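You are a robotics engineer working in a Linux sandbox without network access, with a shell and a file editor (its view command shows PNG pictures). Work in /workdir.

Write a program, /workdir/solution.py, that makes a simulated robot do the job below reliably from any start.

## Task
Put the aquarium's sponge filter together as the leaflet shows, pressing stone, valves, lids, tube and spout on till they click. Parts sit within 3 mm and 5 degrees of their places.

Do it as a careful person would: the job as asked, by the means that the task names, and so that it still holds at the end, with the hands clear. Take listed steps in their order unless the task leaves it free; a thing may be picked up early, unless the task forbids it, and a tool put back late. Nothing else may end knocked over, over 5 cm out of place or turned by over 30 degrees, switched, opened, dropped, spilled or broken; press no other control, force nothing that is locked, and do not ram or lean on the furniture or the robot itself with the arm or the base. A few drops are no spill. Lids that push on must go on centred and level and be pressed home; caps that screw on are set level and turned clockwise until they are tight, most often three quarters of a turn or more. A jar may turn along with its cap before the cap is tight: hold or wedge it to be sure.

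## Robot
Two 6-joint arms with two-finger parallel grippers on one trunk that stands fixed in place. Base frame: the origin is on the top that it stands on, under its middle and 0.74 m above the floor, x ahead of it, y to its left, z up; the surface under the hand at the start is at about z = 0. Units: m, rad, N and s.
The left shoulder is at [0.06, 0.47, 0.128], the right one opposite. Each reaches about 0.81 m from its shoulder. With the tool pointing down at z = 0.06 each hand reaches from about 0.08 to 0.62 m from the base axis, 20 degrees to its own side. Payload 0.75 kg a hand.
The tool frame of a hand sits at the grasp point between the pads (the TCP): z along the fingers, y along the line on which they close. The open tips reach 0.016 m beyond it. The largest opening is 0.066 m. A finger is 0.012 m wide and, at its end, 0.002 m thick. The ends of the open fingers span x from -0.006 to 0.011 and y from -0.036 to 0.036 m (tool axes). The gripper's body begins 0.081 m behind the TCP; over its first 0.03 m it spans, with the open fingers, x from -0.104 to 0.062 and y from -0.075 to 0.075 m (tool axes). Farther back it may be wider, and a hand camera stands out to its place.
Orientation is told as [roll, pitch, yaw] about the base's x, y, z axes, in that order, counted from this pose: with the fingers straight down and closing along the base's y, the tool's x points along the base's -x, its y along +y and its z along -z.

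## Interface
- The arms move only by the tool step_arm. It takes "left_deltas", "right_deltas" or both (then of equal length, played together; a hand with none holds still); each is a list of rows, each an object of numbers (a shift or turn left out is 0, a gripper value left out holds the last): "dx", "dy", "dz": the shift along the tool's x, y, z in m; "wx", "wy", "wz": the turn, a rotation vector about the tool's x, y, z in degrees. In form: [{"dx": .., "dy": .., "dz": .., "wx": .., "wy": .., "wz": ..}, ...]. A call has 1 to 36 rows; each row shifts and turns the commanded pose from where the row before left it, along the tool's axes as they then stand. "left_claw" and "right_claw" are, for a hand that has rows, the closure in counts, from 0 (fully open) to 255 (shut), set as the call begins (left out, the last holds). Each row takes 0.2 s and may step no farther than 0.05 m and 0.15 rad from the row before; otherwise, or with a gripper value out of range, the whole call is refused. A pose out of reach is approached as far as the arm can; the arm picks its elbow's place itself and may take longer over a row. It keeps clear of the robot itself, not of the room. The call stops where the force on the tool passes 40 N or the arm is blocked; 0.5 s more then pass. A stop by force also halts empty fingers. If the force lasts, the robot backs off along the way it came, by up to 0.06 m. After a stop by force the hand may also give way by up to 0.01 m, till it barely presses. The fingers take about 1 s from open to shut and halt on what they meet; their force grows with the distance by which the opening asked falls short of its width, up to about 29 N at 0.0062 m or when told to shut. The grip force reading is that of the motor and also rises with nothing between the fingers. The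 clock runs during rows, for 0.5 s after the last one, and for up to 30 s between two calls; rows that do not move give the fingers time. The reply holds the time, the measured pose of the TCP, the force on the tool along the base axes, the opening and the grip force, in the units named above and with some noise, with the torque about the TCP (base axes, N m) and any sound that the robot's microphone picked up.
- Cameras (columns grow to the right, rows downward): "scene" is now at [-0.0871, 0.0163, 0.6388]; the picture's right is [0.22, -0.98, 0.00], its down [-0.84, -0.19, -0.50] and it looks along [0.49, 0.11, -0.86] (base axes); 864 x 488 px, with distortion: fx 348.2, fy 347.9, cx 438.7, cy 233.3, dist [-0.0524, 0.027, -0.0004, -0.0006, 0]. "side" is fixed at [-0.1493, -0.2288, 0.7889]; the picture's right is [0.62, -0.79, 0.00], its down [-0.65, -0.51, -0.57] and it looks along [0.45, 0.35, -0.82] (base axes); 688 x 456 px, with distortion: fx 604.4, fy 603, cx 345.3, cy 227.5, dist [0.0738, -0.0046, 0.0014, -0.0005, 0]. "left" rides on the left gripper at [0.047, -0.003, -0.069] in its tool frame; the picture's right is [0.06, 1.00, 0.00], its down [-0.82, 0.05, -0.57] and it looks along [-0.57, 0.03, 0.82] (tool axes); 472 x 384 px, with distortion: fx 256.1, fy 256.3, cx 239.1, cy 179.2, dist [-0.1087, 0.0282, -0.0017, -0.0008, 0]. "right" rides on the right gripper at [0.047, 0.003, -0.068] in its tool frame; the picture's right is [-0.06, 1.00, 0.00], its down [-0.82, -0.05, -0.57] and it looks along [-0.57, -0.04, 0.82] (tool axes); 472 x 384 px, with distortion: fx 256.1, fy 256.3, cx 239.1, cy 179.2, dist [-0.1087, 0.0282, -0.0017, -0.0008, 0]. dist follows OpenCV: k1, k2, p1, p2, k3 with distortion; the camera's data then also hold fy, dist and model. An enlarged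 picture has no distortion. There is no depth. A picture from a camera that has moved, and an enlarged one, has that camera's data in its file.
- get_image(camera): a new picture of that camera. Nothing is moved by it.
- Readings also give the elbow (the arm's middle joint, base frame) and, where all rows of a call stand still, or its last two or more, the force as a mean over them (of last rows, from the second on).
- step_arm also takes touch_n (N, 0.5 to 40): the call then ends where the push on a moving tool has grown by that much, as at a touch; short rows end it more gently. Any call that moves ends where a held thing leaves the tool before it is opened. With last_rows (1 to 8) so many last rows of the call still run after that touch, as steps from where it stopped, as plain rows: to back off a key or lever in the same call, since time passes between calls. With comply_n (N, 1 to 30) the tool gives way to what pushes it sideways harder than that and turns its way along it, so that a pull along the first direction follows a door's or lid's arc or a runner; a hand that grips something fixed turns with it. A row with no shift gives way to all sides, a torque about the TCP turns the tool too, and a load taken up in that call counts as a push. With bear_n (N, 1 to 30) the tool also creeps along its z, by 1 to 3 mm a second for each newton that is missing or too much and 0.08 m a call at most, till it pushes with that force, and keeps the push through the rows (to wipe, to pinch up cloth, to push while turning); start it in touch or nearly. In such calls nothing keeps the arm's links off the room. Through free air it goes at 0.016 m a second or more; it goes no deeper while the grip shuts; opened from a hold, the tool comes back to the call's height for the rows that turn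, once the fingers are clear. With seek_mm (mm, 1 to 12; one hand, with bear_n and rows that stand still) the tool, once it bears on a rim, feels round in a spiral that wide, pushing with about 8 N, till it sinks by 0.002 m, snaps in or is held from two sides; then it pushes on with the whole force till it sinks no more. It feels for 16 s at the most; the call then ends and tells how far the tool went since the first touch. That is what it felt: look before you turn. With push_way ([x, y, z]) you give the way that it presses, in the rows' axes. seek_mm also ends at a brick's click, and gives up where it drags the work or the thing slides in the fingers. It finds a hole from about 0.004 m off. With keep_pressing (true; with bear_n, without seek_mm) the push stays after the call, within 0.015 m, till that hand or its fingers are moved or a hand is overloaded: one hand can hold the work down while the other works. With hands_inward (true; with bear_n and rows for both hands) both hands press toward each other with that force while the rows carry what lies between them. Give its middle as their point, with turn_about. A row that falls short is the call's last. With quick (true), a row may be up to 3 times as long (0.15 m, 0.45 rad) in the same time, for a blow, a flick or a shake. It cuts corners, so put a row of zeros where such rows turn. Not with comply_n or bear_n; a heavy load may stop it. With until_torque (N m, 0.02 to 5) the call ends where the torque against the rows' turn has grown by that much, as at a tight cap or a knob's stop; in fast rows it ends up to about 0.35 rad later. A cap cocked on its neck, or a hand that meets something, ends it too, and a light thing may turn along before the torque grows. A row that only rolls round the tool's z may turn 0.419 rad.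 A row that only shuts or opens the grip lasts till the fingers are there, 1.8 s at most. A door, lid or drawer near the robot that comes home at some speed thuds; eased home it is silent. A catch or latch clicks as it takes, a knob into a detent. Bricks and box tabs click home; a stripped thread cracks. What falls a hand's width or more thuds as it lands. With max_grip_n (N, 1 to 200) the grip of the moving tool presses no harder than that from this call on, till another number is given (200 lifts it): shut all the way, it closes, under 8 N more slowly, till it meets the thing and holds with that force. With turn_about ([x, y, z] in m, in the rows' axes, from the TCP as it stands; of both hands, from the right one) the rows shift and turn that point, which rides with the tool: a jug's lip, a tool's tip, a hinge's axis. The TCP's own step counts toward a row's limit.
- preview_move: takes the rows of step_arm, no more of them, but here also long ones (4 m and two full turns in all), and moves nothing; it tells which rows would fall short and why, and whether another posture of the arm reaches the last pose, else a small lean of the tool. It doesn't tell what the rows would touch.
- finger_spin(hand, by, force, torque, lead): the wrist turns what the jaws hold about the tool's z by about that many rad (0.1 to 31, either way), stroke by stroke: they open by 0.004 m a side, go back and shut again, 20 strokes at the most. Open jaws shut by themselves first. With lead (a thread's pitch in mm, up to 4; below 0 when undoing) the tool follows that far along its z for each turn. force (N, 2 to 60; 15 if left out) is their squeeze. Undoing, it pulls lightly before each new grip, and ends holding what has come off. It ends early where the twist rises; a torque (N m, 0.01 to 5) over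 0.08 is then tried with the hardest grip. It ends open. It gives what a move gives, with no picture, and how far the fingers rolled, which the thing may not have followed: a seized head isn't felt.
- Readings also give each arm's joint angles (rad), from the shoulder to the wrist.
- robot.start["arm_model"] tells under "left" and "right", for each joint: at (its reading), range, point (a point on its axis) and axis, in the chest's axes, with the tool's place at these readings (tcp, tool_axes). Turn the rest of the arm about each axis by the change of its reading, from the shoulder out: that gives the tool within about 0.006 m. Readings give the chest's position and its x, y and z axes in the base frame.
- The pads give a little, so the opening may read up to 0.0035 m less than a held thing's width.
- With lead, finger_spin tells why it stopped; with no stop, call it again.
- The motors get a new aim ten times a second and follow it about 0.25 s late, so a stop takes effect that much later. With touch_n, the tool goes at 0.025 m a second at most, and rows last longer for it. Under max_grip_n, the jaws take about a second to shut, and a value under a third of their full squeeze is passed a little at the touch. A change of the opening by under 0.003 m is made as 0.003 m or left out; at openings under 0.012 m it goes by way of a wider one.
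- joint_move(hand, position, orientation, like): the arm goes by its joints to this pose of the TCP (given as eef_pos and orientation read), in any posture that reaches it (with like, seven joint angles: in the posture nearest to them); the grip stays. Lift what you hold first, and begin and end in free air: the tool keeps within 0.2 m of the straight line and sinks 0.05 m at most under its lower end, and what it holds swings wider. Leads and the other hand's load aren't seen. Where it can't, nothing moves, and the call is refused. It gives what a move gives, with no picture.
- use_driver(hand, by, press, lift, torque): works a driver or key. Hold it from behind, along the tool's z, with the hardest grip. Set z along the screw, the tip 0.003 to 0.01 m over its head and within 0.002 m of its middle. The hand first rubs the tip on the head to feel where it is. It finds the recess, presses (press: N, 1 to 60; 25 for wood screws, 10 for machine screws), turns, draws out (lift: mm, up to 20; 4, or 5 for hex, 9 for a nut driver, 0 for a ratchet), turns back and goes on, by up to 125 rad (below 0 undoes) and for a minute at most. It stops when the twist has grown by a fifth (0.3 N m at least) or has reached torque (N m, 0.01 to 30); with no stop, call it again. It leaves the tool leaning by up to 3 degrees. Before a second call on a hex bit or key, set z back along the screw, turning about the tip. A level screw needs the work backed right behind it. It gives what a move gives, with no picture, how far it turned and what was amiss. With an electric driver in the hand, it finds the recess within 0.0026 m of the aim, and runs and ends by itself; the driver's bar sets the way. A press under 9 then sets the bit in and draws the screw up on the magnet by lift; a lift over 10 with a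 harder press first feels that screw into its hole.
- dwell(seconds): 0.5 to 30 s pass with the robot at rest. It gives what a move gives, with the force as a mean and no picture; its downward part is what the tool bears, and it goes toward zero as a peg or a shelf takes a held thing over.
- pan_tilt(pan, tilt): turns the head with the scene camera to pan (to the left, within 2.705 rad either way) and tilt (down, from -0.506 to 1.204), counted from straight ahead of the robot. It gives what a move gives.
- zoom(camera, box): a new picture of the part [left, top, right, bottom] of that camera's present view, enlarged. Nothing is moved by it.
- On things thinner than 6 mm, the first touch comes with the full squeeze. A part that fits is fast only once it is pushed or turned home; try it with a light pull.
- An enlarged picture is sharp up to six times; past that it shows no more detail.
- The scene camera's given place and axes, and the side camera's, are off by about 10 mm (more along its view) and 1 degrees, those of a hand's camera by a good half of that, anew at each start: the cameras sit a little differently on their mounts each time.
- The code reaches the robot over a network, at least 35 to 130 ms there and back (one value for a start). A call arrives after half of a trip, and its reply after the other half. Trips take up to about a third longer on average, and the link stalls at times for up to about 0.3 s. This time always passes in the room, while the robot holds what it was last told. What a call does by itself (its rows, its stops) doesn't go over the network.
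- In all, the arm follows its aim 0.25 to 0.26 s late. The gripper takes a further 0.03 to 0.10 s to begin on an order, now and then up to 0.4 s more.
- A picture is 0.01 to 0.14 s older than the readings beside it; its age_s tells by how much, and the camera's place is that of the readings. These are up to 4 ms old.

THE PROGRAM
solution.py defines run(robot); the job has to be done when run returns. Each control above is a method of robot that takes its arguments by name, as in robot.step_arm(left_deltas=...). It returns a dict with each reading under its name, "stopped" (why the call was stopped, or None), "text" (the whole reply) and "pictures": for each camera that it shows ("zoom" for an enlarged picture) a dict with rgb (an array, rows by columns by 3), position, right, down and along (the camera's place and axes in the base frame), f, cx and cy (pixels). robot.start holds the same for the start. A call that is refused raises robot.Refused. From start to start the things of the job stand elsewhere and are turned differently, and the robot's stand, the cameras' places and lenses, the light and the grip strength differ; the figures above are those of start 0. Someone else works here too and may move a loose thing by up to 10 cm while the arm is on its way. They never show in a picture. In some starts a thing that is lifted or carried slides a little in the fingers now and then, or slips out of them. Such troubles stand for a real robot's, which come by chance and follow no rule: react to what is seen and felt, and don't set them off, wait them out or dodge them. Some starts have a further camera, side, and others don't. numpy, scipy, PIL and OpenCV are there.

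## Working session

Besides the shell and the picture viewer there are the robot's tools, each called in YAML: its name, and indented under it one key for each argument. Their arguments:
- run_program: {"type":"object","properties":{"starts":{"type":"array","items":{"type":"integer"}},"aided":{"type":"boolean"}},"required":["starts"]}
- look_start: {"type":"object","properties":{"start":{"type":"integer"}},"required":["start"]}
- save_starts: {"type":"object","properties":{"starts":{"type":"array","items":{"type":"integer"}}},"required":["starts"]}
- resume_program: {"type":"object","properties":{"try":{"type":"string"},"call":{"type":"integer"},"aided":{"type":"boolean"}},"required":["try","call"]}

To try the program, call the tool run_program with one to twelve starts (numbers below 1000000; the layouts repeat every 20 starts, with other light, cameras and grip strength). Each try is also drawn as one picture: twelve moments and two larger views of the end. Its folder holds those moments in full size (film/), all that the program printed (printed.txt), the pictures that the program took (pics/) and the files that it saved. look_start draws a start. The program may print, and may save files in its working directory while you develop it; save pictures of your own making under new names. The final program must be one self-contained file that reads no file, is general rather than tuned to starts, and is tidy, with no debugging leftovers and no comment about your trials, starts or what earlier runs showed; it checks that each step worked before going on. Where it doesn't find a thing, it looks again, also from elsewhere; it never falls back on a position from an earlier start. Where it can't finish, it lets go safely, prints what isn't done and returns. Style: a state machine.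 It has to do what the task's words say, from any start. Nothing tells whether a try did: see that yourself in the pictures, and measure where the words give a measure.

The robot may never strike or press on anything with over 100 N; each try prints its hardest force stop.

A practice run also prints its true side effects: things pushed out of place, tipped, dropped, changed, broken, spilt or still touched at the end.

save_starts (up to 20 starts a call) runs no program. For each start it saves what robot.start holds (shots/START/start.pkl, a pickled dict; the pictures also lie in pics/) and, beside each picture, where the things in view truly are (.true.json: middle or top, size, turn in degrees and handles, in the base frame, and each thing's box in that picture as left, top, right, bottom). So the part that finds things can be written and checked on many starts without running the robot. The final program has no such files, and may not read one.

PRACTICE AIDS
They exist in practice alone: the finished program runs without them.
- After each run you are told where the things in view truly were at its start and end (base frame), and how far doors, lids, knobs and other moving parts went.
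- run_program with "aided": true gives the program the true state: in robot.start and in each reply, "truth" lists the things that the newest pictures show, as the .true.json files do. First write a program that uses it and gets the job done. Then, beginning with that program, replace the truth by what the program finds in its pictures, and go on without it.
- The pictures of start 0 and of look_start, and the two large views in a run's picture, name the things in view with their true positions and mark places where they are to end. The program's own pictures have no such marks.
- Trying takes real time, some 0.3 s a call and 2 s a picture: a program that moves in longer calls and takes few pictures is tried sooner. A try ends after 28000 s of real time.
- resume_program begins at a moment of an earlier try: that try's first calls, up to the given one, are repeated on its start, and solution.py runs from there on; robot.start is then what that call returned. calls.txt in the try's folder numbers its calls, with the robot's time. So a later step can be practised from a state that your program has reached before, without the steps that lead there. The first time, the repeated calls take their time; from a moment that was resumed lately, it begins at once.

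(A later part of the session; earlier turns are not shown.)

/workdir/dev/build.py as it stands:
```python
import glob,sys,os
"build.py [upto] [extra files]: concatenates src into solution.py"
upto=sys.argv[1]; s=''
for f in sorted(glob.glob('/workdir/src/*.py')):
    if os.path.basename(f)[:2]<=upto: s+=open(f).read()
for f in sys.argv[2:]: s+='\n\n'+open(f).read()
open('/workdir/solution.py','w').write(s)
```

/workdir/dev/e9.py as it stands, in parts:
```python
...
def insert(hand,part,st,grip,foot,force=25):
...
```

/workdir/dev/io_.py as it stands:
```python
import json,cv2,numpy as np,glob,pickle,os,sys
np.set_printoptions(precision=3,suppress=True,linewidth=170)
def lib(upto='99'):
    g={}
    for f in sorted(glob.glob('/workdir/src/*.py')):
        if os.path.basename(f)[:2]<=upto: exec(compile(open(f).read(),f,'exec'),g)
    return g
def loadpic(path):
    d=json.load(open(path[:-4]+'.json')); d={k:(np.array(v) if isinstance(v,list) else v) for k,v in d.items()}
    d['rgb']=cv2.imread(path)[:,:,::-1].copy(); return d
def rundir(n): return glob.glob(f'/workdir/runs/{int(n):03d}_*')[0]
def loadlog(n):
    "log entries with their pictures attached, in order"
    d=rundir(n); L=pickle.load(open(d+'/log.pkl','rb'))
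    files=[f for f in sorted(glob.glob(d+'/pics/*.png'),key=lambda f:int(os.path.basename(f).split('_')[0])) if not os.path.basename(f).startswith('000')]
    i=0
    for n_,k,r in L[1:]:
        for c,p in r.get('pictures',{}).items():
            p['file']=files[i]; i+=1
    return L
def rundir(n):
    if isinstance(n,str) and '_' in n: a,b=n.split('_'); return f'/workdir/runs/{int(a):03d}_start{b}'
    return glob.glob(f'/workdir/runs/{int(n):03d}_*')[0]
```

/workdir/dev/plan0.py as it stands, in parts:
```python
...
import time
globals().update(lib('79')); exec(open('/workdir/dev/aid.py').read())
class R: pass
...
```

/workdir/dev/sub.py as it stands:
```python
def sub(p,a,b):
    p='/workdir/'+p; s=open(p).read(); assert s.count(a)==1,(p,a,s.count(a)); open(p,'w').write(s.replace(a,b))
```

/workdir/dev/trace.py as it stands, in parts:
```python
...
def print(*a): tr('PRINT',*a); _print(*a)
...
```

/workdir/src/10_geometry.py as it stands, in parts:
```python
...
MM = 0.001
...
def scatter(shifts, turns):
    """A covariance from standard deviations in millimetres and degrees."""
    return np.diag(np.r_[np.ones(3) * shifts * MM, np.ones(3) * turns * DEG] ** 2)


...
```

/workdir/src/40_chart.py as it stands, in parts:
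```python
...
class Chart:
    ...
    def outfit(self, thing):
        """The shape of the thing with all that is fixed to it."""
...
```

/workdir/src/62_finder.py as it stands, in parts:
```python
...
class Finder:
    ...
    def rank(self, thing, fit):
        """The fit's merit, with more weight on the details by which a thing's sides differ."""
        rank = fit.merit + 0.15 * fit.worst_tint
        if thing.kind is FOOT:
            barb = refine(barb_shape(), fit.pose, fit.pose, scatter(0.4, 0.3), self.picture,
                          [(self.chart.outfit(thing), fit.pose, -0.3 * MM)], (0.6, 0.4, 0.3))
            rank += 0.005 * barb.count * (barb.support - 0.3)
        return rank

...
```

```bash
cd /workdir; python3 - <<'EOF'
import sys; sys.path.insert(0,'/workdir/dev')
from sub import sub
sub('src/62_finder.py','''scatter(0.4, 0.3), self.picture,
                          [(self.chart.outfit(thing), fit.pose, -0.3 * MM)], (0.6, 0.4, 0.3))''','''scatter(1.0, 0.3), self.picture,
                          [(self.chart.outfit(thing), fit.pose, -0.3 * MM)], (1.0, 0.6, 0.4))''')
EOF
for d in runs/026_*; do [ $d != runs/026_start112 ] && echo $d $(tail -1 $d/calls.txt) $(cat $d/printed.txt | tr '\n' ';'); done; cat dev/trace.py | head -70; cat dev/logw.py
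```

```text
runs/026_start109 851 1174.3 s zoom
runs/026_start111 753 1102.1 s zoom
runs/026_start113 787 1043.5 s zoom
runs/026_start114 896 1206.7 s zoom
runs/026_start115 1113 1482.8 s zoom Setback: the blue sponge is not where it was;
runs/026_start116 15 13.9 s zoom
runs/026_start117 949 1244.2 s zoom
runs/026_start118 894 1226.1 s zoom
runs/026_start119 1171 1614.5 s zoom Setback: the left arm was stopped: stopped in row 5 (left hand): the held thing left the tool; the commanded pose is now the measured one;
import sys, traceback, resource
TR=[]
def tr(*a): TR.append(' '.join(str(x) for x in a))
def now(): 
    return next((r['t'] for n,k,r in reversed(ROBOT.log) if 't' in r),0)
def ncall(): return sum(1 for n,k,r in ROBOT.log[1:] if r)
def truth_of(kind,near):
    c=[t for t in (ROBOT.truth or []) if NAMES.get(t['name']) is kind]
    return min(c,key=lambda t:np.linalg.norm(np.array(t['centre'][:2])-near[:2])) if c else None
def tstr(kind,near):
    t=truth_of(kind,near); return t and f"T({t['centre'][0]*1e3:.0f},{t['centre'][1]*1e3:.0f},b{t['foot_top_z'][0]*1e3:.0f},tilt{t['tilt']},yaw{t['yaw']:.0f})"
_obs=Chart.observe
def observe(self,thing,picture,slack=None,stale=False):
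    m=Chart.match; fits=[]
    def spy(s,t,p):
        prior=t.pose; f=m(s,t,p); fits.append((f,twist_between(prior,f.pose))); return f
    Chart.match=spy
    try: ok=_obs(self,thing,picture,slack,stale)
    finally: Chart.match=m
    n=sum(1 for e in ROBOT.log if e[0]=='obs')
    for f,d in fits: tr(f'     obs{n} {thing.kind.name:14s} n={f.count:3d} sup={f.support:.2f} tint={f.tint:.2f} sur={f.surprise:4.1f} d={tw(d)} ok={ok>0}')
    src=picture.source
    ROBOT.mark('obs',kind=thing.kind.name,pose=fits[-1][0].pose,post=thing.pose,camera=picture.pose,gap=getattr(src,'gap',None),mount=getattr(src,'mount',None),held=thing.carrier is src,ok=ok,support=fits[-1][0].support,state=STATE[0],step=JOB.steps.index(JOB.step) if JOB.step else -1,side=getattr(src,'side','scene'),others=[(t.kind.name,t.pose) for t in self.things if t.known and t is not thing])
    return ok
Chart.observe=observe
STATE=['']
def wrap_state(name):
    f=getattr(Job,name)
    def g(self):
        STATE[0]=name; tr(f'== {name} {self.step.kind.name if self.step else ""} t={now():.0f} call={ncall()} mem={resource.getrusage(0).ru_maxrss>>10}'); t0=time.process_time()
        if name=='choose': ROBOT.mark('chart',things=[(t.kind.name,t.pose,list(t.pegs.values()),t.carrier is self.foot) for t in self.chart.known],step=self.steps.index(self.step) if self.step else -1,setbacks=self.setbacks)
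        if name=='survey': ROBOT.save(); open('trace.txt','w').write('\n'.join(TR)+'\n')
        r=f(self)
        if name=='choose' and r==self.fetch:
            p=self.plan; tr(f'   plan {p.part.kind.name} {p.take.hand.side} {"endwise "*p.take.pinch.endwise}take {p.take.yaw/DEG:.0f}/{p.take.pitch/DEG:.0f} ({p.take.score:.1f}) leave {p.leave.yaw/DEG:.0f}/{p.leave.pitch/DEG:.0f} ({p.leave.score:.1f}) spot {None if p.spot is None else (p.spot[:3,3]/MM,round(tilt_of(p.spot)/DEG))} {time.process_time()-t0:.0f}s')
        return r
    setattr(Job,name,g)
def where(h,tag):
    st=JOB.step; s=''
    if h.load and st and JOB.plan and JOB.plan.spot is None:
        r=inverse(st.place(JOB.foot))@h.load.pose; s=f"at {r[:3,3]/MM} tilt {tilt_of(r)/DEG:.1f} {tstr(h.load.kind,h.load.pose[:3,3])}"
    else: s=f'tip {carry(h.pose,h.TIP)/MM}'
    snd=[l for l in h.reply['text'].split('\n') if 'heard' in l]
    tr(f"   {tag} {s} F {h.force} gap {h.gap/MM:.1f} {snd or ''} {h.stopped or ''}")
def wrap_worker(name,show=lambda a,k:''):
    f=getattr(Worker,name)
    def g(self,*a,**k):
        c=ncall(); r=f(self,*a,**k); where(self,f'{name}{show(a,k)} -> {r} ({ncall()-c})'); return r
    setattr(Worker,name,g)
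wrap_worker('settle'); wrap_worker('enter',lambda a,k:f'({a[2]*1e3:.0f})'); wrap_worker('bear',lambda a,k:f'({a[1]})'); wrap_worker('travel'); wrap_worker('spread'); wrap_worker('regard'); wrap_worker('pick')
_note=Arm.note
def note(self,reply):
    _note(self,reply); self.reply=reply; self.force=np.array(reply[self.side+'_ft_force'])
    snd=[l for l in reply['text'].split('\n') if 'heard' in l]
    if (snd or reply['stopped']) and 'ROBOT' in globals(): tr('   !!',self.side,snd,reply['stopped'])
Arm.note=note
_drive=Arm.drive
def drive(self,aims,rest=1,loaded=False,**o):
    q0,l0=self.joints.copy(),self.lead.copy(); r=_drive(self,aims,rest,loaded,**o)
    ROBOT.mark('drive',side=self.side,q0=q0,lead0=l0,aim=np.array(aims[-1]),n=len(aims),q1=self.joints.copy(),loaded=loaded,by=sys._getframe(1).f_code.co_name); return r
Arm.drive=drive
def cal(h,tag,part):
    pics=[h.look(JOB.foot.corners,5*MM),h.look(part.corners,10*MM)]
    ROBOT.mark('cal',tag=tag,step=JOB.steps.index(JOB.step),foot=JOB.foot.pose,part=part.pose,camera=h.camera,mount=h.mount,gap=h.gap,side=h.side,truth=ROBOT.truth,seated=[(i,s.part.pose) for i,s in enumerate(JOB.steps) if s.done])
_let_go=Worker.let_go
def let_go(self,carrier=None):
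    part=self.load
    if carrier and CAL: self.bear(self.joints,0,rows=3); cal(self,'held',part)
    _let_go(self,carrier)
    if carrier and CAL: cal(self,'free',part)
import pickle, time
np.set_printoptions(precision=2,suppress=True,linewidth=170)
class Log:
    def __init__(s,robot):
        s.r=robot; s.start=robot.start; s.log=[('start',{},s.slim(robot.start))]; s.Refused=robot.Refused; s.truth=robot.start.get('truth')
    def slim(s,r):
        r=dict(r)
        if 'pictures' in r: r['pictures']={c:{k:v for k,v in p.items() if k!='rgb'} for c,p in r['pictures'].items()}
        return r
    def __getattr__(s,n):
        def f(**k):
            r=getattr(s.r,n)(**k); s.log.append((n,k,s.slim(r))); s.truth=r.get('truth'); s.watch(s.truth,r.get('t')); return r
        return f
    def mark(s,name,**k): s.log.append((name,k,{}))
    def save(s): pickle.dump(s.log,open('log.pkl','wb'))
def run(robot):
    robot=Log(robot)
    try: main(robot)
    finally: robot.save()
```

```bash
cd /workdir; for d in runs/024_* runs/025_* runs/023_*; do echo $d $(grep -o 'mem=[0-9]*' $d/trace.txt | tail -1); done; grep -c . runs/026_start115/calls.txt; awk '$4=="pan_tilt"{printf "%s@%s ",$1,$2}' runs/026_start115/calls.txt; echo; ls runs/026_start115/film
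```

```text
runs/024_start60 mem=517
runs/024_start61 mem=486
runs/024_start62 mem=516
runs/024_start63 mem=520
runs/024_start64 mem=489
runs/024_start65 mem=488
runs/024_start66 mem=487
runs/024_start70 mem=486
runs/025_start67 mem=543
runs/025_start68 mem=510
runs/023_start53 mem=498
runs/023_start55 mem=546
runs/023_start58 mem=508
runs/023_start59 mem=511
1113
6@13.7 101@154.7 166@242.9 231@323.9 287@397.5 350@478.6 428@573.8 473@645.4 569@764.0 644@859.2 684@924.2 704@957.6 817@1117.9 857@1178.7 989@1338.0 1025@1388.7 1104@1482.2 
00_0s.png
01_70s.png
02_104s.png
03_144s.png
04_216s.png
05_306s.png
06_492s.png
07_696s.png
08_924s.png
09_1089s.png
10_1272s.png
11_1483s.png
```

View /workdir/runs/026_start115/film.png

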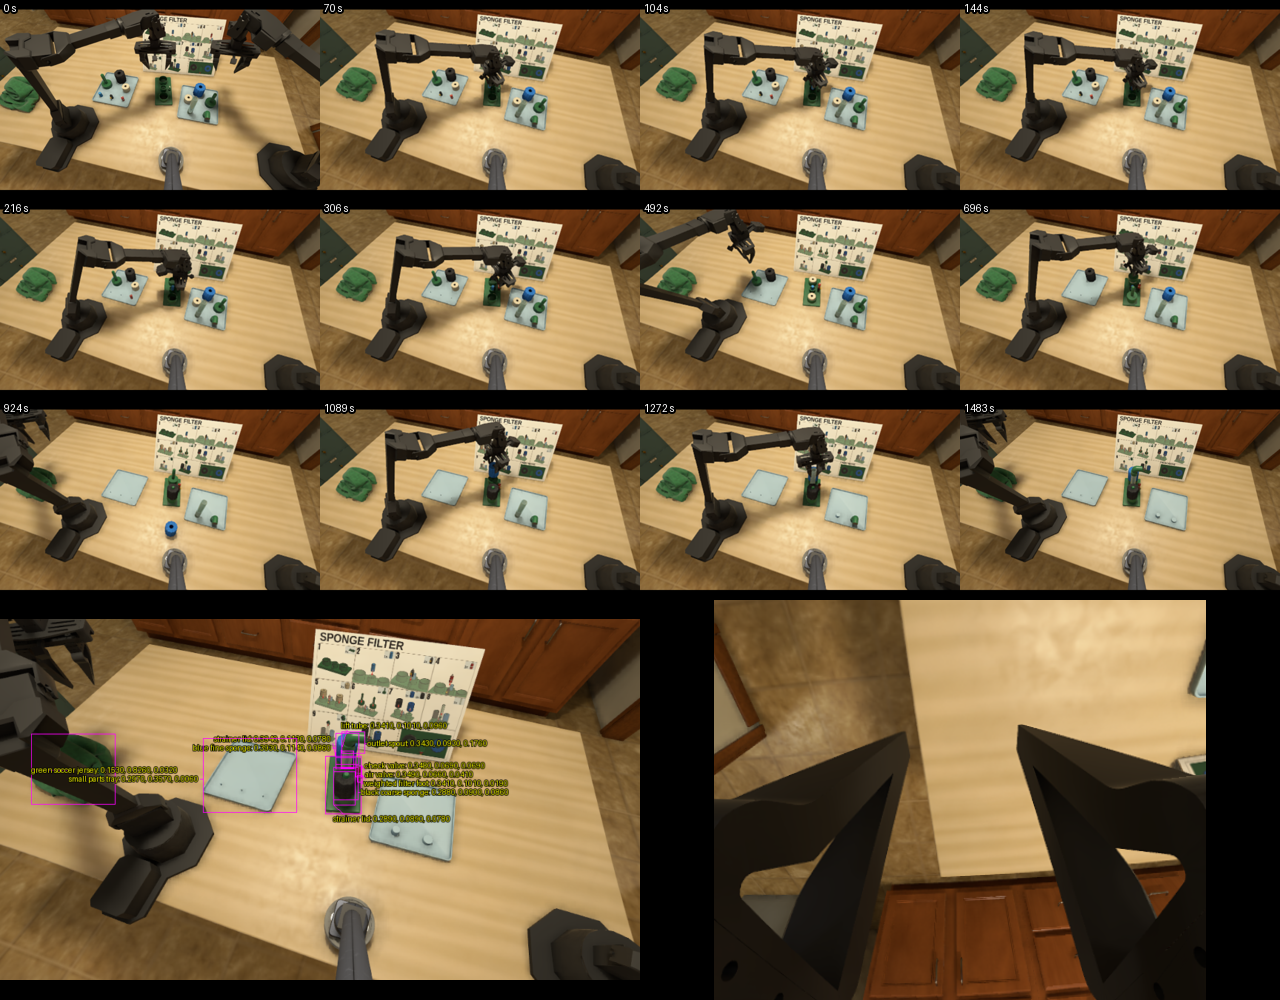

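```bash
cd /workdir; python3 dev/build.py 99; awk 'length>120' solution.py | wc -l; python3 -c "import ast;ast.parse(open('solution.py').read())"; cp solution.py bak/final_029.py; cp -r src bak/src_029; diff bak/final_026.py solution.py; cat dev/verdict.py | head -40
```

```text
0
309c309
< def foot_shape():
---
> def barb_shape():
310a311,317
>     shape.post(12, 24, 6.95, at=(0, BARB_OFFSET))
>     shape.post(24, 32, 2.5, at=(0, BARB_OFFSET), ends=(1, 0))
>     return shape
> 
> 
> def foot_shape():
>     shape = barb_shape()
324,325d330
<     shape.post(high, 24, 6.95, at=(0, BARB_OFFSET))
<     shape.post(24, 32, 2.5, at=(0, BARB_OFFSET), ends=(1, 0))
1565a1571
>     HALF_TURN = upright((0, 0, 0), np.pi)
1654,1655c1660,1664
<                 fits.append(refine(shape, pose, pose, chart.expectation(thing, picture)[1], picture,
<                                    chart.blockers(thing, picture), np.geomspace(kind.grain / MM, 0.4, 6)))
---
>                 setting = chart.expectation(thing, picture)[1], picture, chart.blockers(thing, picture)
>                 fits.append(refine(shape, pose, pose, *setting, np.geomspace(kind.grain / MM, 0.4, 6)))
>                 if kind is FOOT:
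>                     twin = fits[-1].pose @ self.HALF_TURN
>                     fits.append(refine(shape, twin, twin, *setting, (1.0, 0.6, 0.4)))
1664a1674,1682
>     def rank(self, thing, fit):
>         """The fit's merit, with more weight on the details by which a thing's sides differ."""
>         rank = fit.merit + 0.15 * fit.worst_tint
>         if thing.kind is FOOT:
>             barb = refine(barb_shape(), fit.pose, fit.pose, scatter(1.0, 0.3), self.picture,
>                           [(self.chart.outfit(thing), fit.pose, -0.3 * MM)], (1.0, 0.6, 0.4))
>             rank += 0.005 * barb.count * (barb.support - 0.3)
>         return rank
> 
1678c1696
<         for fit in sorted(fits, key=lambda fit: -fit.merit - 0.15 * fit.worst_tint)[:1]:
---
>         for fit in sorted(fits, key=functools.partial(self.rank, thing))[-1:]:
"verdict.py RUN: end state of aided runs from the logged truth"
from io_ import *
SEAT={'air stone':[(0,0,41)],'air valve':[(0,-35.5,41)],'check valve':[(0,-33,68.5)],'ceramic block':[(-54,0,30),(54,0,30)],'strainer lid':[(-54,0,77.5),(54,0,77.5)],'black coarse sponge':[(-54,0,85.5)],'blue fine sponge':[(54,0,85.5)],'lift tube':[(0,0,96)],'outlet spout':[(0,-8.5,176)]}
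for d in sorted(glob.glob(f'/workdir/runs/{int(sys.argv[1]):03d}_*')):
    L=pickle.load(open(d+'/log.pkl','rb')); T=[r['truth'] for n,k,r in L if r.get('truth')]
    first={}; last={}
    for tr in T:
        names={t['name'] for t in tr}
        for n in names: first.setdefault(n,[t for t in tr if t['name']==n]); last[n]=[t for t in tr if t['name']==n]
    f=last['weighted filter foot'][0]; a=np.radians(f['yaw']); R=np.array([[np.cos(a),np.sin(a),0],[-np.sin(a),np.cos(a),0],[0,0,1]]); out=[]
    for n,seats in SEAT.items():
        for t in last[n]:
            p=R@(np.array(t['centre'])-[*f['centre'][:2],0])*1e3; e=min(np.linalg.norm(p-s) for s in seats)
            out.append((e,t['tilt'],abs((t['yaw']-f['yaw']+180)%360-180) if n in('air valve','outlet spout') else 0,n))
    mv={n:(round(np.linalg.norm(np.subtract(last[n][0]['centre'],first[n][0]['centre']))*1e3),round(last[n][0].get('yaw',0)-first[n][0].get('yaw',0))) for n in last if n not in SEAT}
    print(os.path.basename(d),len(out),'off %.1f %s'%max((o[0],o[3]) for o in out),'tilt',max(o[1] for o in out),'yaw %.0f'%max(o[2] for o in out),{k.split()[0][:5]:v for k,v in mv.items()})
```

run_program:
  starts: [132,133,136,137,120,121,122,123,124,125]

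```text
start 132: the program ran to its end; ended at 1215 s after 873 calls; force stops 0; side effects: none; picture: runs/029_start132/film.png
truly, at the start (base frame, m): weighted filter foot middle [0.17, 0.06, 0.019], turned -4.0 degrees; ceramic block middle [0.35, 0.078, 0.018], turned -91.0 degrees; black coarse sponge middle [0.312, 0.297, 0.037], turned -90.0 degrees; ceramic block middle [0.255, -0.087, 0.022], turned -90.0 degrees; blue fine sponge middle [0.312, -0.137, 0.037], turned -90.0 degrees; strainer lid middle [0.262, 0.363, 0.052], turned -90.0 degrees; strainer lid middle [0.262, -0.203, 0.052], turned -90.0 degrees; air stone middle [0.19, 0.367, 0.019], turned -90.0 degrees; lift tube middle [0.19, -0.105, 0.074], turned -90.0 degrees; outlet spout middle [0.181, -0.185, 0.028], turned -90.0 degrees; air valve middle [0.187, 0.305, 0.021], turned -90.0 degrees; check valve middle [0.19, 0.243, 0.023], turned -90.0 degrees; rinsing tray middle [0.25, -0.145, 0.011], turned -90.0 degrees; filter leaflet middle [0.564, 0.122, 0.133], turned -95.0 degrees; small parts tray middle [0.25, 0.305, 0.006], turned -90.0 degrees
truly, at the end (base frame, m): weighted filter foot middle [0.17, 0.06, 0.019], turned -4.0 degrees; ceramic block middle [0.115, 0.064, 0.03], turned -75.0 degrees; black coarse sponge middle [0.116, 0.063, 0.086], turned -136.0 degrees; ceramic block middle [0.224, 0.057, 0.03], turned 122.0 degrees; blue fine sponge middle [0.224, 0.056, 0.086], turned 90.0 degrees; strainer lid middle [0.116, 0.063, 0.078], turned -135.0 degrees; strainer lid middle [0.224, 0.057, 0.078], turned -60.0 degrees; air stone middle [0.17, 0.06, 0.041], turned -120.0 degrees; lift tube middle [0.17, 0.06, 0.096], turned 0.0 degrees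; outlet spout middle [0.17, 0.051, 0.176], turned -3.0 degrees; air valve middle [0.168, 0.024, 0.041], turned -4.0 degrees; check valve middle [0.168, 0.027, 0.069], turned -92.0 degrees; green soccer jersey middle [0.103, 0.776, 0.032], its own corners (two of the hem, then the upper outer ends) [[0.111, 0.758, 0.021], [0.117, 0.779, 0.001], [0.042, 0.795, 0.001], [0.207, 0.8, 0.007]], the middle of its top edge [0.106, 0.838, 0.001], 19% lying open; small parts tray middle [0.249, 0.307, 0.006], turned -90.0 degrees
Setback: the ceramic block is no longer in the fingers

start 133: the program ran to its end; ended at 1040 s after 798 calls; force stops 0; side effects: none; picture: runs/029_start133/film.png
truly, at the start (base frame, m): weighted filter foot middle [0.247, 0.132, 0.019], turned -152.0 degrees; ceramic block middle [0.392, 0.138, 0.018], turned -58.0 degrees; black coarse sponge middle [0.341, 0.329, 0.037], turned -99.0 degrees; ceramic block middle [0.305, -0.037, 0.022], turned -90.0 degrees; blue fine sponge middle [0.362, -0.087, 0.037], turned -90.0 degrees; strainer lid middle [0.303, 0.402, 0.052], turned -99.0 degrees; strainer lid middle [0.312, -0.153, 0.052], turned -90.0 degrees; air stone middle [0.232, 0.418, 0.019], turned -99.0 degrees; lift tube middle [0.24, -0.055, 0.074], turned -90.0 degrees; outlet spout middle [0.231, -0.135, 0.028], turned -90.0 degrees; air valve middle [0.219, 0.357, 0.021], turned -99.0 degrees; check valve middle [0.212, 0.295, 0.023], turned -99.0 degrees; rinsing tray middle [0.3, -0.095, 0.011], turned -90.0 degrees; small parts tray middle [0.281, 0.347, 0.006], turned -99.0 degrees; filter leaflet middle [0.615, 0.221, 0.133], turned -82.0 degrees
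truly, at the end (base frame, m): weighted filter foot middle [0.247, 0.132, 0.019], turned -152.0 degrees; ceramic block middle [0.294, 0.158, 0.03], turned -43.0 degrees; black coarse sponge middle [0.294, 0.158, 0.086], turned -121.0 degrees; ceramic block middle [0.198, 0.107, 0.03], turned -149.0 degrees; blue fine sponge middle [0.199, 0.107, 0.086], turned -73.0 degrees; strainer lid middle [0.294, 0.158, 0.078], turned -129.0 degrees; strainer lid middle [0.199, 0.107, 0.078], turned -30.0 degrees; air stone middle [0.247, 0.132, 0.041], turned 166.0 degrees; lift tube middle [0.247, 0.132, 0.096], turned -45.0 degrees; outlet spout middle [0.243, 0.14, 0.176], turned -152.0 degrees; air valve middle [0.23, 0.164, 0.041], turned -152.0 degrees; check valve middle [0.231, 0.161, 0.069], turned -112.0 degrees; green soccer jersey middle [0.153, 0.826, 0.032], its own corners (two of the hem, then the upper outer ends) [[0.161, 0.808, 0.021], [0.167, 0.829, 0.001], [0.093, 0.845, 0.001], [0.257, 0.85, 0.007]], the middle of its top edge [0.156, 0.888, 0.001], 19% lying open; small parts tray middle [0.281, 0.348, 0.006], turned -100.0 degrees
Setback: the foot is not where it was

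start 136: the program ran to its end; ended at 1041 s after 762 calls; force stops 0; side effects: none; picture: runs/029_start136/film.png
truly, at the start (base frame, m): weighted filter foot middle [0.191, 0.172, 0.019], turned -178.0 degrees; ceramic block middle [0.289, 0.292, 0.022], turned -92.0 degrees; black coarse sponge middle [0.347, 0.34, 0.037], turned -92.0 degrees; ceramic block middle [0.307, -0.043, 0.022], turned -91.0 degrees; blue fine sponge middle [0.363, -0.094, 0.037], turned -91.0 degrees; strainer lid middle [0.299, 0.407, 0.052], turned -92.0 degrees; strainer lid middle [0.312, -0.159, 0.052], turned -91.0 degrees; air stone middle [0.227, 0.413, 0.019], turned -92.0 degrees; lift tube middle [0.242, -0.06, 0.074], turned -91.0 degrees; outlet spout middle [0.232, -0.14, 0.028], turned -91.0 degrees; air valve middle [0.222, 0.352, 0.021], turned -92.0 degrees; check valve middle [0.223, 0.289, 0.023], turned -92.0 degrees; rinsing tray middle [0.301, -0.101, 0.011], turned -91.0 degrees; small parts tray middle [0.285, 0.35, 0.006], turned -92.0 degrees; filter leaflet middle [0.641, 0.048, 0.133], turned -91.0 degrees
truly, at the end (base frame, m): weighted filter foot middle [0.191, 0.172, 0.019], turned -178.0 degrees; ceramic block middle [0.245, 0.174, 0.03], turned -152.0 degrees; black coarse sponge middle [0.246, 0.174, 0.086], turned -105.0 degrees; ceramic block middle [0.137, 0.171, 0.03], turned -166.0 degrees; blue fine sponge middle [0.137, 0.17, 0.086], turned -77.0 degrees; strainer lid middle [0.245, 0.174, 0.078], turned -122.0 degrees; strainer lid middle [0.138, 0.17, 0.078], turned -46.0 degrees; air stone middle [0.191, 0.172, 0.041], turned -148.0 degrees; lift tube middle [0.191, 0.172, 0.096], turned 14.0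 degrees; outlet spout middle [0.191, 0.181, 0.176], turned -178.0 degrees; air valve middle [0.19, 0.208, 0.041], turned -178.0 degrees; check valve middle [0.19, 0.205, 0.069], turned -89.0 degrees; green soccer jersey middle [0.153, 0.826, 0.032], its own corners (two of the hem, then the upper outer ends) [[0.161, 0.808, 0.021], [0.167, 0.829, 0.001], [0.093, 0.845, 0.001], [0.257, 0.85, 0.007]], the middle of its top edge [0.156, 0.888, 0.001], 19% lying open; small parts tray middle [0.284, 0.352, 0.006], turned -92.0 degrees

start 137: the program ran to its end; ended at 1234 s after 876 calls; force stops 0; side effects: none; picture: runs/029_start137/film.png
truly, at the start (base frame, m): weighted filter foot middle [0.239, 0.102, 0.019], turned -19.0 degrees; ceramic block middle [0.405, 0.164, 0.018], turned 145.0 degrees; black coarse sponge middle [0.278, 0.317, 0.037], turned 114.0 degrees; ceramic block middle [0.308, -0.032, 0.022], turned -93.0 degrees; blue fine sponge middle [0.362, -0.086, 0.037], turned -93.0 degrees; strainer lid middle [0.294, 0.398, 0.052], turned -94.0 degrees; strainer lid middle [0.308, -0.149, 0.052], turned -93.0 degrees; air stone middle [0.222, 0.408, 0.019], turned -94.0 degrees; lift tube middle [0.242, -0.047, 0.074], turned -93.0 degrees; outlet spout middle [0.228, -0.126, 0.028], turned -93.0 degrees; air valve middle [0.215, 0.346, 0.021], turned -94.0 degrees; check valve middle [0.213, 0.284, 0.023], turned -94.0 degrees; rinsing tray middle [0.299, -0.09, 0.011], turned -93.0 degrees; filter leaflet middle [0.592, 0.199, 0.133], turned -98.0 degrees; small parts tray middle [0.278, 0.342, 0.006], turned -94.0 degrees
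truly, at the end (base frame, m): weighted filter foot middle [0.238, 0.104, 0.019], turned -19.0 degrees; ceramic block middle [0.187, 0.121, 0.03], turned 114.0 degrees; black coarse sponge middle [0.187, 0.122, 0.086], turned 61.0 degrees; ceramic block middle [0.289, 0.086, 0.03], turned -92.0 degrees; blue fine sponge middle [0.289, 0.087, 0.086], turned 14.0 degrees; strainer lid middle [0.187, 0.121, 0.078], turned -104.0 degrees; strainer lid middle [0.289, 0.086, 0.078], turned -20.0 degrees; air stone middle [0.238, 0.104, 0.041], turned 167.0 degrees; lift tube middle [0.238, 0.104, 0.096], turned -34.0 degrees; outlet spout middle [0.235, 0.096, 0.176], turned -19.0 degrees; air valve middle [0.227, 0.07, 0.041], turned -19.0 degrees; check valve middle [0.228, 0.072, 0.069], turned -153.0 degrees; green soccer jersey middle [0.153, 0.826, 0.032], its own corners (two of the hem, then the upper outer ends) [[0.161, 0.808, 0.021], [0.167, 0.829, 0.001], [0.093, 0.845, 0.001], [0.257, 0.85, 0.007]], the middle of its top edge [0.156, 0.888, 0.001], 19% lying open; small parts tray middle [0.276, 0.343, 0.006], turned -94.0 degrees
Setback: the strainer lid is not where it was

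start 120: the program ran to its end; ended at 1113 s after 833 calls; force stops 0; side effects: none; picture: runs/029_start120/film.png
truly, at the start (base frame, m): weighted filter foot middle [0.22, 0.1, 0.019], turned -10.0 degrees; ceramic block middle [0.374, 0.174, 0.018], turned 22.0 degrees; black coarse sponge middle [0.362, 0.347, 0.037], turned -90.0 degrees; ceramic block middle [0.306, -0.028, 0.022], turned -86.0 degrees; blue fine sponge middle [0.366, -0.075, 0.037], turned -86.0 degrees; strainer lid middle [0.312, 0.413, 0.052], turned -90.0 degrees; strainer lid middle [0.32, -0.144, 0.052], turned -86.0 degrees; air stone middle [0.24, 0.417, 0.019], turned -90.0 degrees; lift tube middle [0.242, -0.05, 0.074], turned -86.0 degrees; outlet spout middle [0.239, -0.131, 0.028], turned -86.0 degrees; air valve middle [0.237, 0.355, 0.021], turned -90.0 degrees; check valve middle [0.24, 0.293, 0.023], turned -90.0 degrees; rinsing tray middle [0.305, -0.086, 0.011], turned -86.0 degrees; small parts tray middle [0.3, 0.355, 0.006], turned -90.0 degrees; filter leaflet middle [0.635, 0.16, 0.133], turned -93.0 degrees
truly, at the end (base frame, m): weighted filter foot middle [0.219, 0.101, 0.019], turned -9.0 degrees; ceramic block middle [0.167, 0.109, 0.03], turned 7.0 degrees; black coarse sponge middle [0.166, 0.11, 0.086], turned -133.0 degrees; ceramic block middle [0.273, 0.094, 0.03], turned -101.0 degrees; blue fine sponge middle [0.272, 0.093, 0.086], turned 15.0 degrees; strainer lid middle [0.166, 0.11, 0.078], turned -135.0 degrees; strainer lid middle [0.273, 0.092, 0.078], turned -12.0 degrees; air stone middle [0.219, 0.101, 0.041], turned -107.0 degrees; lift tube middle [0.219, 0.101, 0.096], turned 94.0 degrees; outlet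 spout middle [0.218, 0.093, 0.176], turned -9.0 degrees; air valve middle [0.214, 0.066, 0.041], turned -9.0 degrees; check valve middle [0.214, 0.069, 0.069], turned -120.0 degrees; green soccer jersey middle [0.153, 0.826, 0.032], its own corners (two of the hem, then the upper outer ends) [[0.161, 0.808, 0.021], [0.167, 0.829, 0.001], [0.093, 0.845, 0.001], [0.257, 0.85, 0.007]], the middle of its top edge [0.156, 0.888, 0.001], 19% lying open; small parts tray middle [0.299, 0.356, 0.006], turned -90.0 degrees

start 121: the program ran to its end; ended at 1006 s after 740 calls; force stops 0; side effects: none; picture: runs/029_start121/film.png
truly, at the start (base frame, m): weighted filter foot middle [0.25, 0.181, 0.019], turned -133.0 degrees; ceramic block middle [0.399, 0.185, 0.018], turned -134.0 degrees; black coarse sponge middle [0.305, 0.384, 0.037], turned -117.0 degrees; ceramic block middle [0.305, 0.008, 0.022], turned -91.0 degrees; blue fine sponge middle [0.362, -0.043, 0.037], turned -91.0 degrees; strainer lid middle [0.312, 0.463, 0.052], turned -90.0 degrees; strainer lid middle [0.311, -0.108, 0.052], turned -91.0 degrees; air stone middle [0.24, 0.467, 0.019], turned -90.0 degrees; lift tube middle [0.24, -0.009, 0.074], turned -91.0 degrees; outlet spout middle [0.231, -0.089, 0.028], turned -91.0 degrees; air valve middle [0.237, 0.405, 0.021], turned -90.0 degrees; check valve middle [0.24, 0.343, 0.023], turned -90.0 degrees; rinsing tray middle [0.3, -0.05, 0.011], turned -91.0 degrees; small parts tray middle [0.3, 0.405, 0.006], turned -90.0 degrees; filter leaflet middle [0.634, 0.214, 0.133], turned -94.0 degrees
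truly, at the end (base frame, m): weighted filter foot middle [0.25, 0.181, 0.019], turned -133.0 degrees; ceramic block middle [0.287, 0.221, 0.03], turned -104.0 degrees; black coarse sponge middle [0.287, 0.221, 0.086], turned -121.0 degrees; ceramic block middle [0.214, 0.141, 0.03], turned -135.0 degrees; blue fine sponge middle [0.213, 0.142, 0.086], turned -30.0 degrees; strainer lid middle [0.287, 0.221, 0.078], turned 179.0 degrees; strainer lid middle [0.213, 0.142, 0.078], turned -46.0 degrees; air stone middle [0.25, 0.181, 0.041], turned -105.0 degrees; lift tube middle [0.25, 0.181, 0.096], turned -151.0 degrees; outlet spout middle [0.244, 0.187, 0.176], turned -133.0 degrees; air valve middle [0.224, 0.206, 0.041], turned -133.0 degrees; check valve middle [0.226, 0.204, 0.069], turned -149.0 degrees; green soccer jersey middle [0.153, 0.876, 0.032], its own corners (two of the hem, then the upper outer ends) [[0.161, 0.858, 0.021], [0.167, 0.879, 0.001], [0.093, 0.895, 0.001], [0.257, 0.9, 0.007]], the middle of its top edge [0.156, 0.938, 0.001], 19% lying open; small parts tray middle [0.299, 0.406, 0.006], turned -90.0 degrees

start 122: the program ran to its end; ended at 1160 s after 915 calls; force stops 0; side effects: none; picture: runs/029_start122/film.png
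truly, at the start (base frame, m): weighted filter foot middle [0.187, 0.067, 0.019], turned -78.0 degrees; ceramic block middle [0.363, 0.067, 0.018], turned 136.0 degrees; black coarse sponge middle [0.312, 0.297, 0.037], turned -90.0 degrees; ceramic block middle [0.261, -0.09, 0.022], turned -90.0 degrees; blue fine sponge middle [0.318, -0.14, 0.037], turned -90.0 degrees; strainer lid middle [0.262, 0.363, 0.052], turned -90.0 degrees; strainer lid middle [0.268, -0.206, 0.052], turned -90.0 degrees; air stone middle [0.19, 0.367, 0.019], turned -90.0 degrees; lift tube middle [0.196, -0.108, 0.074], turned -90.0 degrees; outlet spout middle [0.187, -0.188, 0.028], turned -90.0 degrees; air valve middle [0.187, 0.305, 0.021], turned -90.0 degrees; check valve middle [0.19, 0.243, 0.023], turned -90.0 degrees; filter leaflet middle [0.553, 0.205, 0.133], turned -83.0 degrees; rinsing tray middle [0.256, -0.148, 0.011], turned -90.0 degrees; small parts tray middle [0.25, 0.305, 0.006], turned -90.0 degrees
truly, at the end (base frame, m): weighted filter foot middle [0.187, 0.068, 0.019], turned -78.0 degrees; ceramic block middle [0.175, 0.121, 0.03], turned 121.0 degrees; black coarse sponge middle [0.175, 0.121, 0.086], turned -134.0 degrees; ceramic block middle [0.198, 0.015, 0.03], turned 30.0 degrees; blue fine sponge middle [0.199, 0.015, 0.086], turned -93.0 degrees; strainer lid middle [0.175, 0.12, 0.078], turned -135.0 degrees; strainer lid middle [0.199, 0.015, 0.078], turned -60.0 degrees; air stone middle [0.187, 0.068, 0.041], turned -121.0 degrees; lift tube middle [0.187, 0.068, 0.096], turned -157.0 degrees; outlet spout middle [0.179, 0.066, 0.176], turned -78.0 degrees; air valve middle [0.152, 0.06, 0.041], turned -78.0 degrees; check valve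 middle [0.155, 0.061, 0.069], turned -107.0 degrees; green soccer jersey middle [0.103, 0.776, 0.032], its own corners (two of the hem, then the upper outer ends) [[0.111, 0.758, 0.021], [0.117, 0.779, 0.001], [0.042, 0.795, 0.001], [0.207, 0.8, 0.007]], the middle of its top edge [0.106, 0.838, 0.001], 19% lying open

start 123: the program ran to its end; ended at 1375 s after 1009 calls; force stops 0; side effects: none; picture: runs/029_start123/film.png
truly, at the start (base frame, m): weighted filter foot middle [0.264, 0.083, 0.019], turned -41.0 degrees; ceramic block middle [0.284, 0.243, 0.022], turned -94.0 degrees; black coarse sponge middle [0.344, 0.289, 0.037], turned -94.0 degrees; ceramic block middle [0.305, -0.087, 0.022], turned -90.0 degrees; blue fine sponge middle [0.362, -0.137, 0.037], turned -90.0 degrees; strainer lid middle [0.298, 0.358, 0.052], turned -94.0 degrees; strainer lid middle [0.312, -0.203, 0.052], turned -90.0 degrees; air stone middle [0.227, 0.367, 0.019], turned -94.0 degrees; lift tube middle [0.24, -0.105, 0.074], turned -90.0 degrees; outlet spout middle [0.231, -0.185, 0.028], turned -90.0 degrees; air valve middle [0.22, 0.305, 0.021], turned -94.0 degrees; check valve middle [0.219, 0.243, 0.023], turned -94.0 degrees; filter leaflet middle [0.585, 0.052, 0.133], turned -104.0 degrees; rinsing tray middle [0.3, -0.145, 0.011], turned -90.0 degrees; small parts tray middle [0.283, 0.301, 0.006], turned -94.0 degrees
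truly, at the end (base frame, m): weighted filter foot middle [0.264, 0.084, 0.019], turned -41.0 degrees; ceramic block middle [0.222, 0.118, 0.03], turned -169.0 degrees; black coarse sponge middle [0.223, 0.119, 0.086], turned -104.0 degrees; ceramic block middle [0.304, 0.048, 0.03], turned -149.0 degrees; blue fine sponge middle [0.304, 0.048, 0.086], turned -15.0 degrees; strainer lid middle [0.223, 0.119, 0.078], turned -123.0 degrees; strainer lid middle [0.304, 0.048, 0.078], turned 15.0 degrees; air stone middle [0.264, 0.084, 0.041], turned 167.0 degrees; lift tube middle [0.264, 0.084, 0.096], turned -60.0 degrees; outlet spout middle [0.258, 0.077, 0.176], turned -41.0 degrees; air valve middle [0.24, 0.057, 0.041], turned -41.0 degrees; check valve middle [0.242, 0.059, 0.069], turned -153.0 degrees; green soccer jersey middle [0.153, 0.776, 0.032], its own corners (two of the hem, then the upper outer ends) [[0.161, 0.758, 0.021], [0.167, 0.779, 0.001], [0.092, 0.795, 0.001], [0.257, 0.8, 0.007]], the middle of its top edge [0.156, 0.838, 0.001], 19% lying open
Setback: the strainer lid is not where it was

start 124: the program ran to its end; ended at 1000 s after 761 calls; force stops 0; side effects: none; picture: runs/029_start124/film.png
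truly, at the start (base frame, m): weighted filter foot middle [0.259, 0.134, 0.019], turned 100.0 degrees; ceramic block middle [0.413, 0.123, 0.018], turned 121.0 degrees; black coarse sponge middle [0.355, 0.339, 0.037], turned -90.0 degrees; ceramic block middle [0.309, -0.025, 0.022], turned -89.0 degrees; blue fine sponge middle [0.366, -0.074, 0.037], turned -89.0 degrees; strainer lid middle [0.305, 0.405, 0.052], turned -90.0 degrees; strainer lid middle [0.317, -0.141, 0.052], turned -89.0 degrees; air stone middle [0.233, 0.409, 0.019], turned -90.0 degrees; lift tube middle [0.244, -0.044, 0.074], turned -89.0 degrees; outlet spout middle [0.237, -0.124, 0.028], turned -89.0 degrees; air valve middle [0.23, 0.347, 0.021], turned -90.0 degrees; check valve middle [0.233, 0.285, 0.023], turned -90.0 degrees; rinsing tray middle [0.305, -0.083, 0.011], turned -89.0 degrees; filter leaflet middle [0.622, 0.139, 0.133], turned -90.0 degrees; small parts tray middle [0.293, 0.347, 0.006], turned -90.0 degrees
truly, at the end (base frame, m): weighted filter foot middle [0.259, 0.135, 0.019], turned 100.0 degrees; ceramic block middle [0.268, 0.082, 0.03], turned 107.0 degrees; black coarse sponge middle [0.269, 0.081, 0.086], turned -120.0 degrees; ceramic block middle [0.248, 0.188, 0.03], turned -119.0 degrees; blue fine sponge middle [0.249, 0.188, 0.086], turned -14.0 degrees; strainer lid middle [0.268, 0.081, 0.078], turned -120.0 degrees; strainer lid middle [0.249, 0.188, 0.078], turned -20.0 degrees; air stone middle [0.259, 0.135, 0.041], turned -135.0 degrees; lift tube middle [0.259, 0.135, 0.096], turned -79.0 degrees; outlet spout middle [0.267, 0.136, 0.176], turned 101.0 degrees; air valve middle [0.294, 0.141, 0.041], turned 100.0 degrees; check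 valve middle [0.291, 0.14, 0.069], turned -90.0 degrees; green soccer jersey middle [0.153, 0.826, 0.032], its own corners (two of the hem, then the upper outer ends) [[0.161, 0.808, 0.021], [0.167, 0.829, 0.001], [0.093, 0.845, 0.001], [0.257, 0.85, 0.007]], the middle of its top edge [0.156, 0.888, 0.001], 19% lying open; small parts tray middle [0.293, 0.347, 0.006], turned -90.0 degrees

start 125: the program ran to its end; ended at 1174 s after 880 calls; force stops 0; side effects: none; picture: runs/029_start125/film.png
truly, at the start (base frame, m): weighted filter foot middle [0.26, 0.132, 0.019], turned 52.0 degrees; ceramic block middle [0.4, 0.175, 0.018], turned 126.0 degrees; black coarse sponge middle [0.362, 0.347, 0.037], turned -90.0 degrees; ceramic block middle [0.305, -0.037, 0.022], turned -90.0 degrees; blue fine sponge middle [0.362, -0.087, 0.037], turned -90.0 degrees; strainer lid middle [0.312, 0.413, 0.052], turned -90.0 degrees; strainer lid middle [0.312, -0.153, 0.052], turned -90.0 degrees; air stone middle [0.24, 0.417, 0.019], turned -90.0 degrees; lift tube middle [0.24, -0.055, 0.074], turned -90.0 degrees; outlet spout middle [0.231, -0.135, 0.028], turned -90.0 degrees; air valve middle [0.237, 0.355, 0.021], turned -90.0 degrees; check valve middle [0.24, 0.293, 0.023], turned -90.0 degrees; rinsing tray middle [0.3, -0.095, 0.011], turned -90.0 degrees; filter leaflet middle [0.58, 0.053, 0.133], turned -96.0 degrees; small parts tray middle [0.3, 0.355, 0.006], turned -90.0 degrees
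truly, at the end (base frame, m): weighted filter foot middle [0.259, 0.134, 0.019], turned 53.0 degrees; ceramic block middle [0.226, 0.091, 0.03], turned 67.0 degrees; black coarse sponge middle [0.227, 0.091, 0.086], turned -119.0 degrees; ceramic block middle [0.292, 0.177, 0.03], turned -145.0 degrees; blue fine sponge middle [0.292, 0.177, 0.086], turned 15.0 degrees; strainer lid middle [0.227, 0.091, 0.078], turned -134.0 degrees; strainer lid middle [0.292, 0.176, 0.078], turned -14.0 degrees; air stone middle [0.259, 0.134, 0.041], turned -104.0 degrees; lift tube middle [0.259, 0.134, 0.096], turned 0.0 degrees; outlet spout middle [0.266, 0.128, 0.176], turned 53.0 degrees; air valve middle [0.288, 0.112, 0.041], turned 52.0 degrees; check valve middle [0.286, 0.114, 0.069], turned -105.0 degrees; green soccer jersey middle [0.153, 0.826, 0.032], its own corners (two of the hem, then the upper outer ends) [[0.161, 0.808, 0.021], [0.167, 0.829, 0.001], [0.093, 0.845, 0.001], [0.257, 0.85, 0.007]], the middle of its top edge [0.156, 0.888, 0.001], 19% lying open; small parts tray middle [0.299, 0.356, 0.006], turned -90.0 degrees
Setback: the spout is not where it was
```

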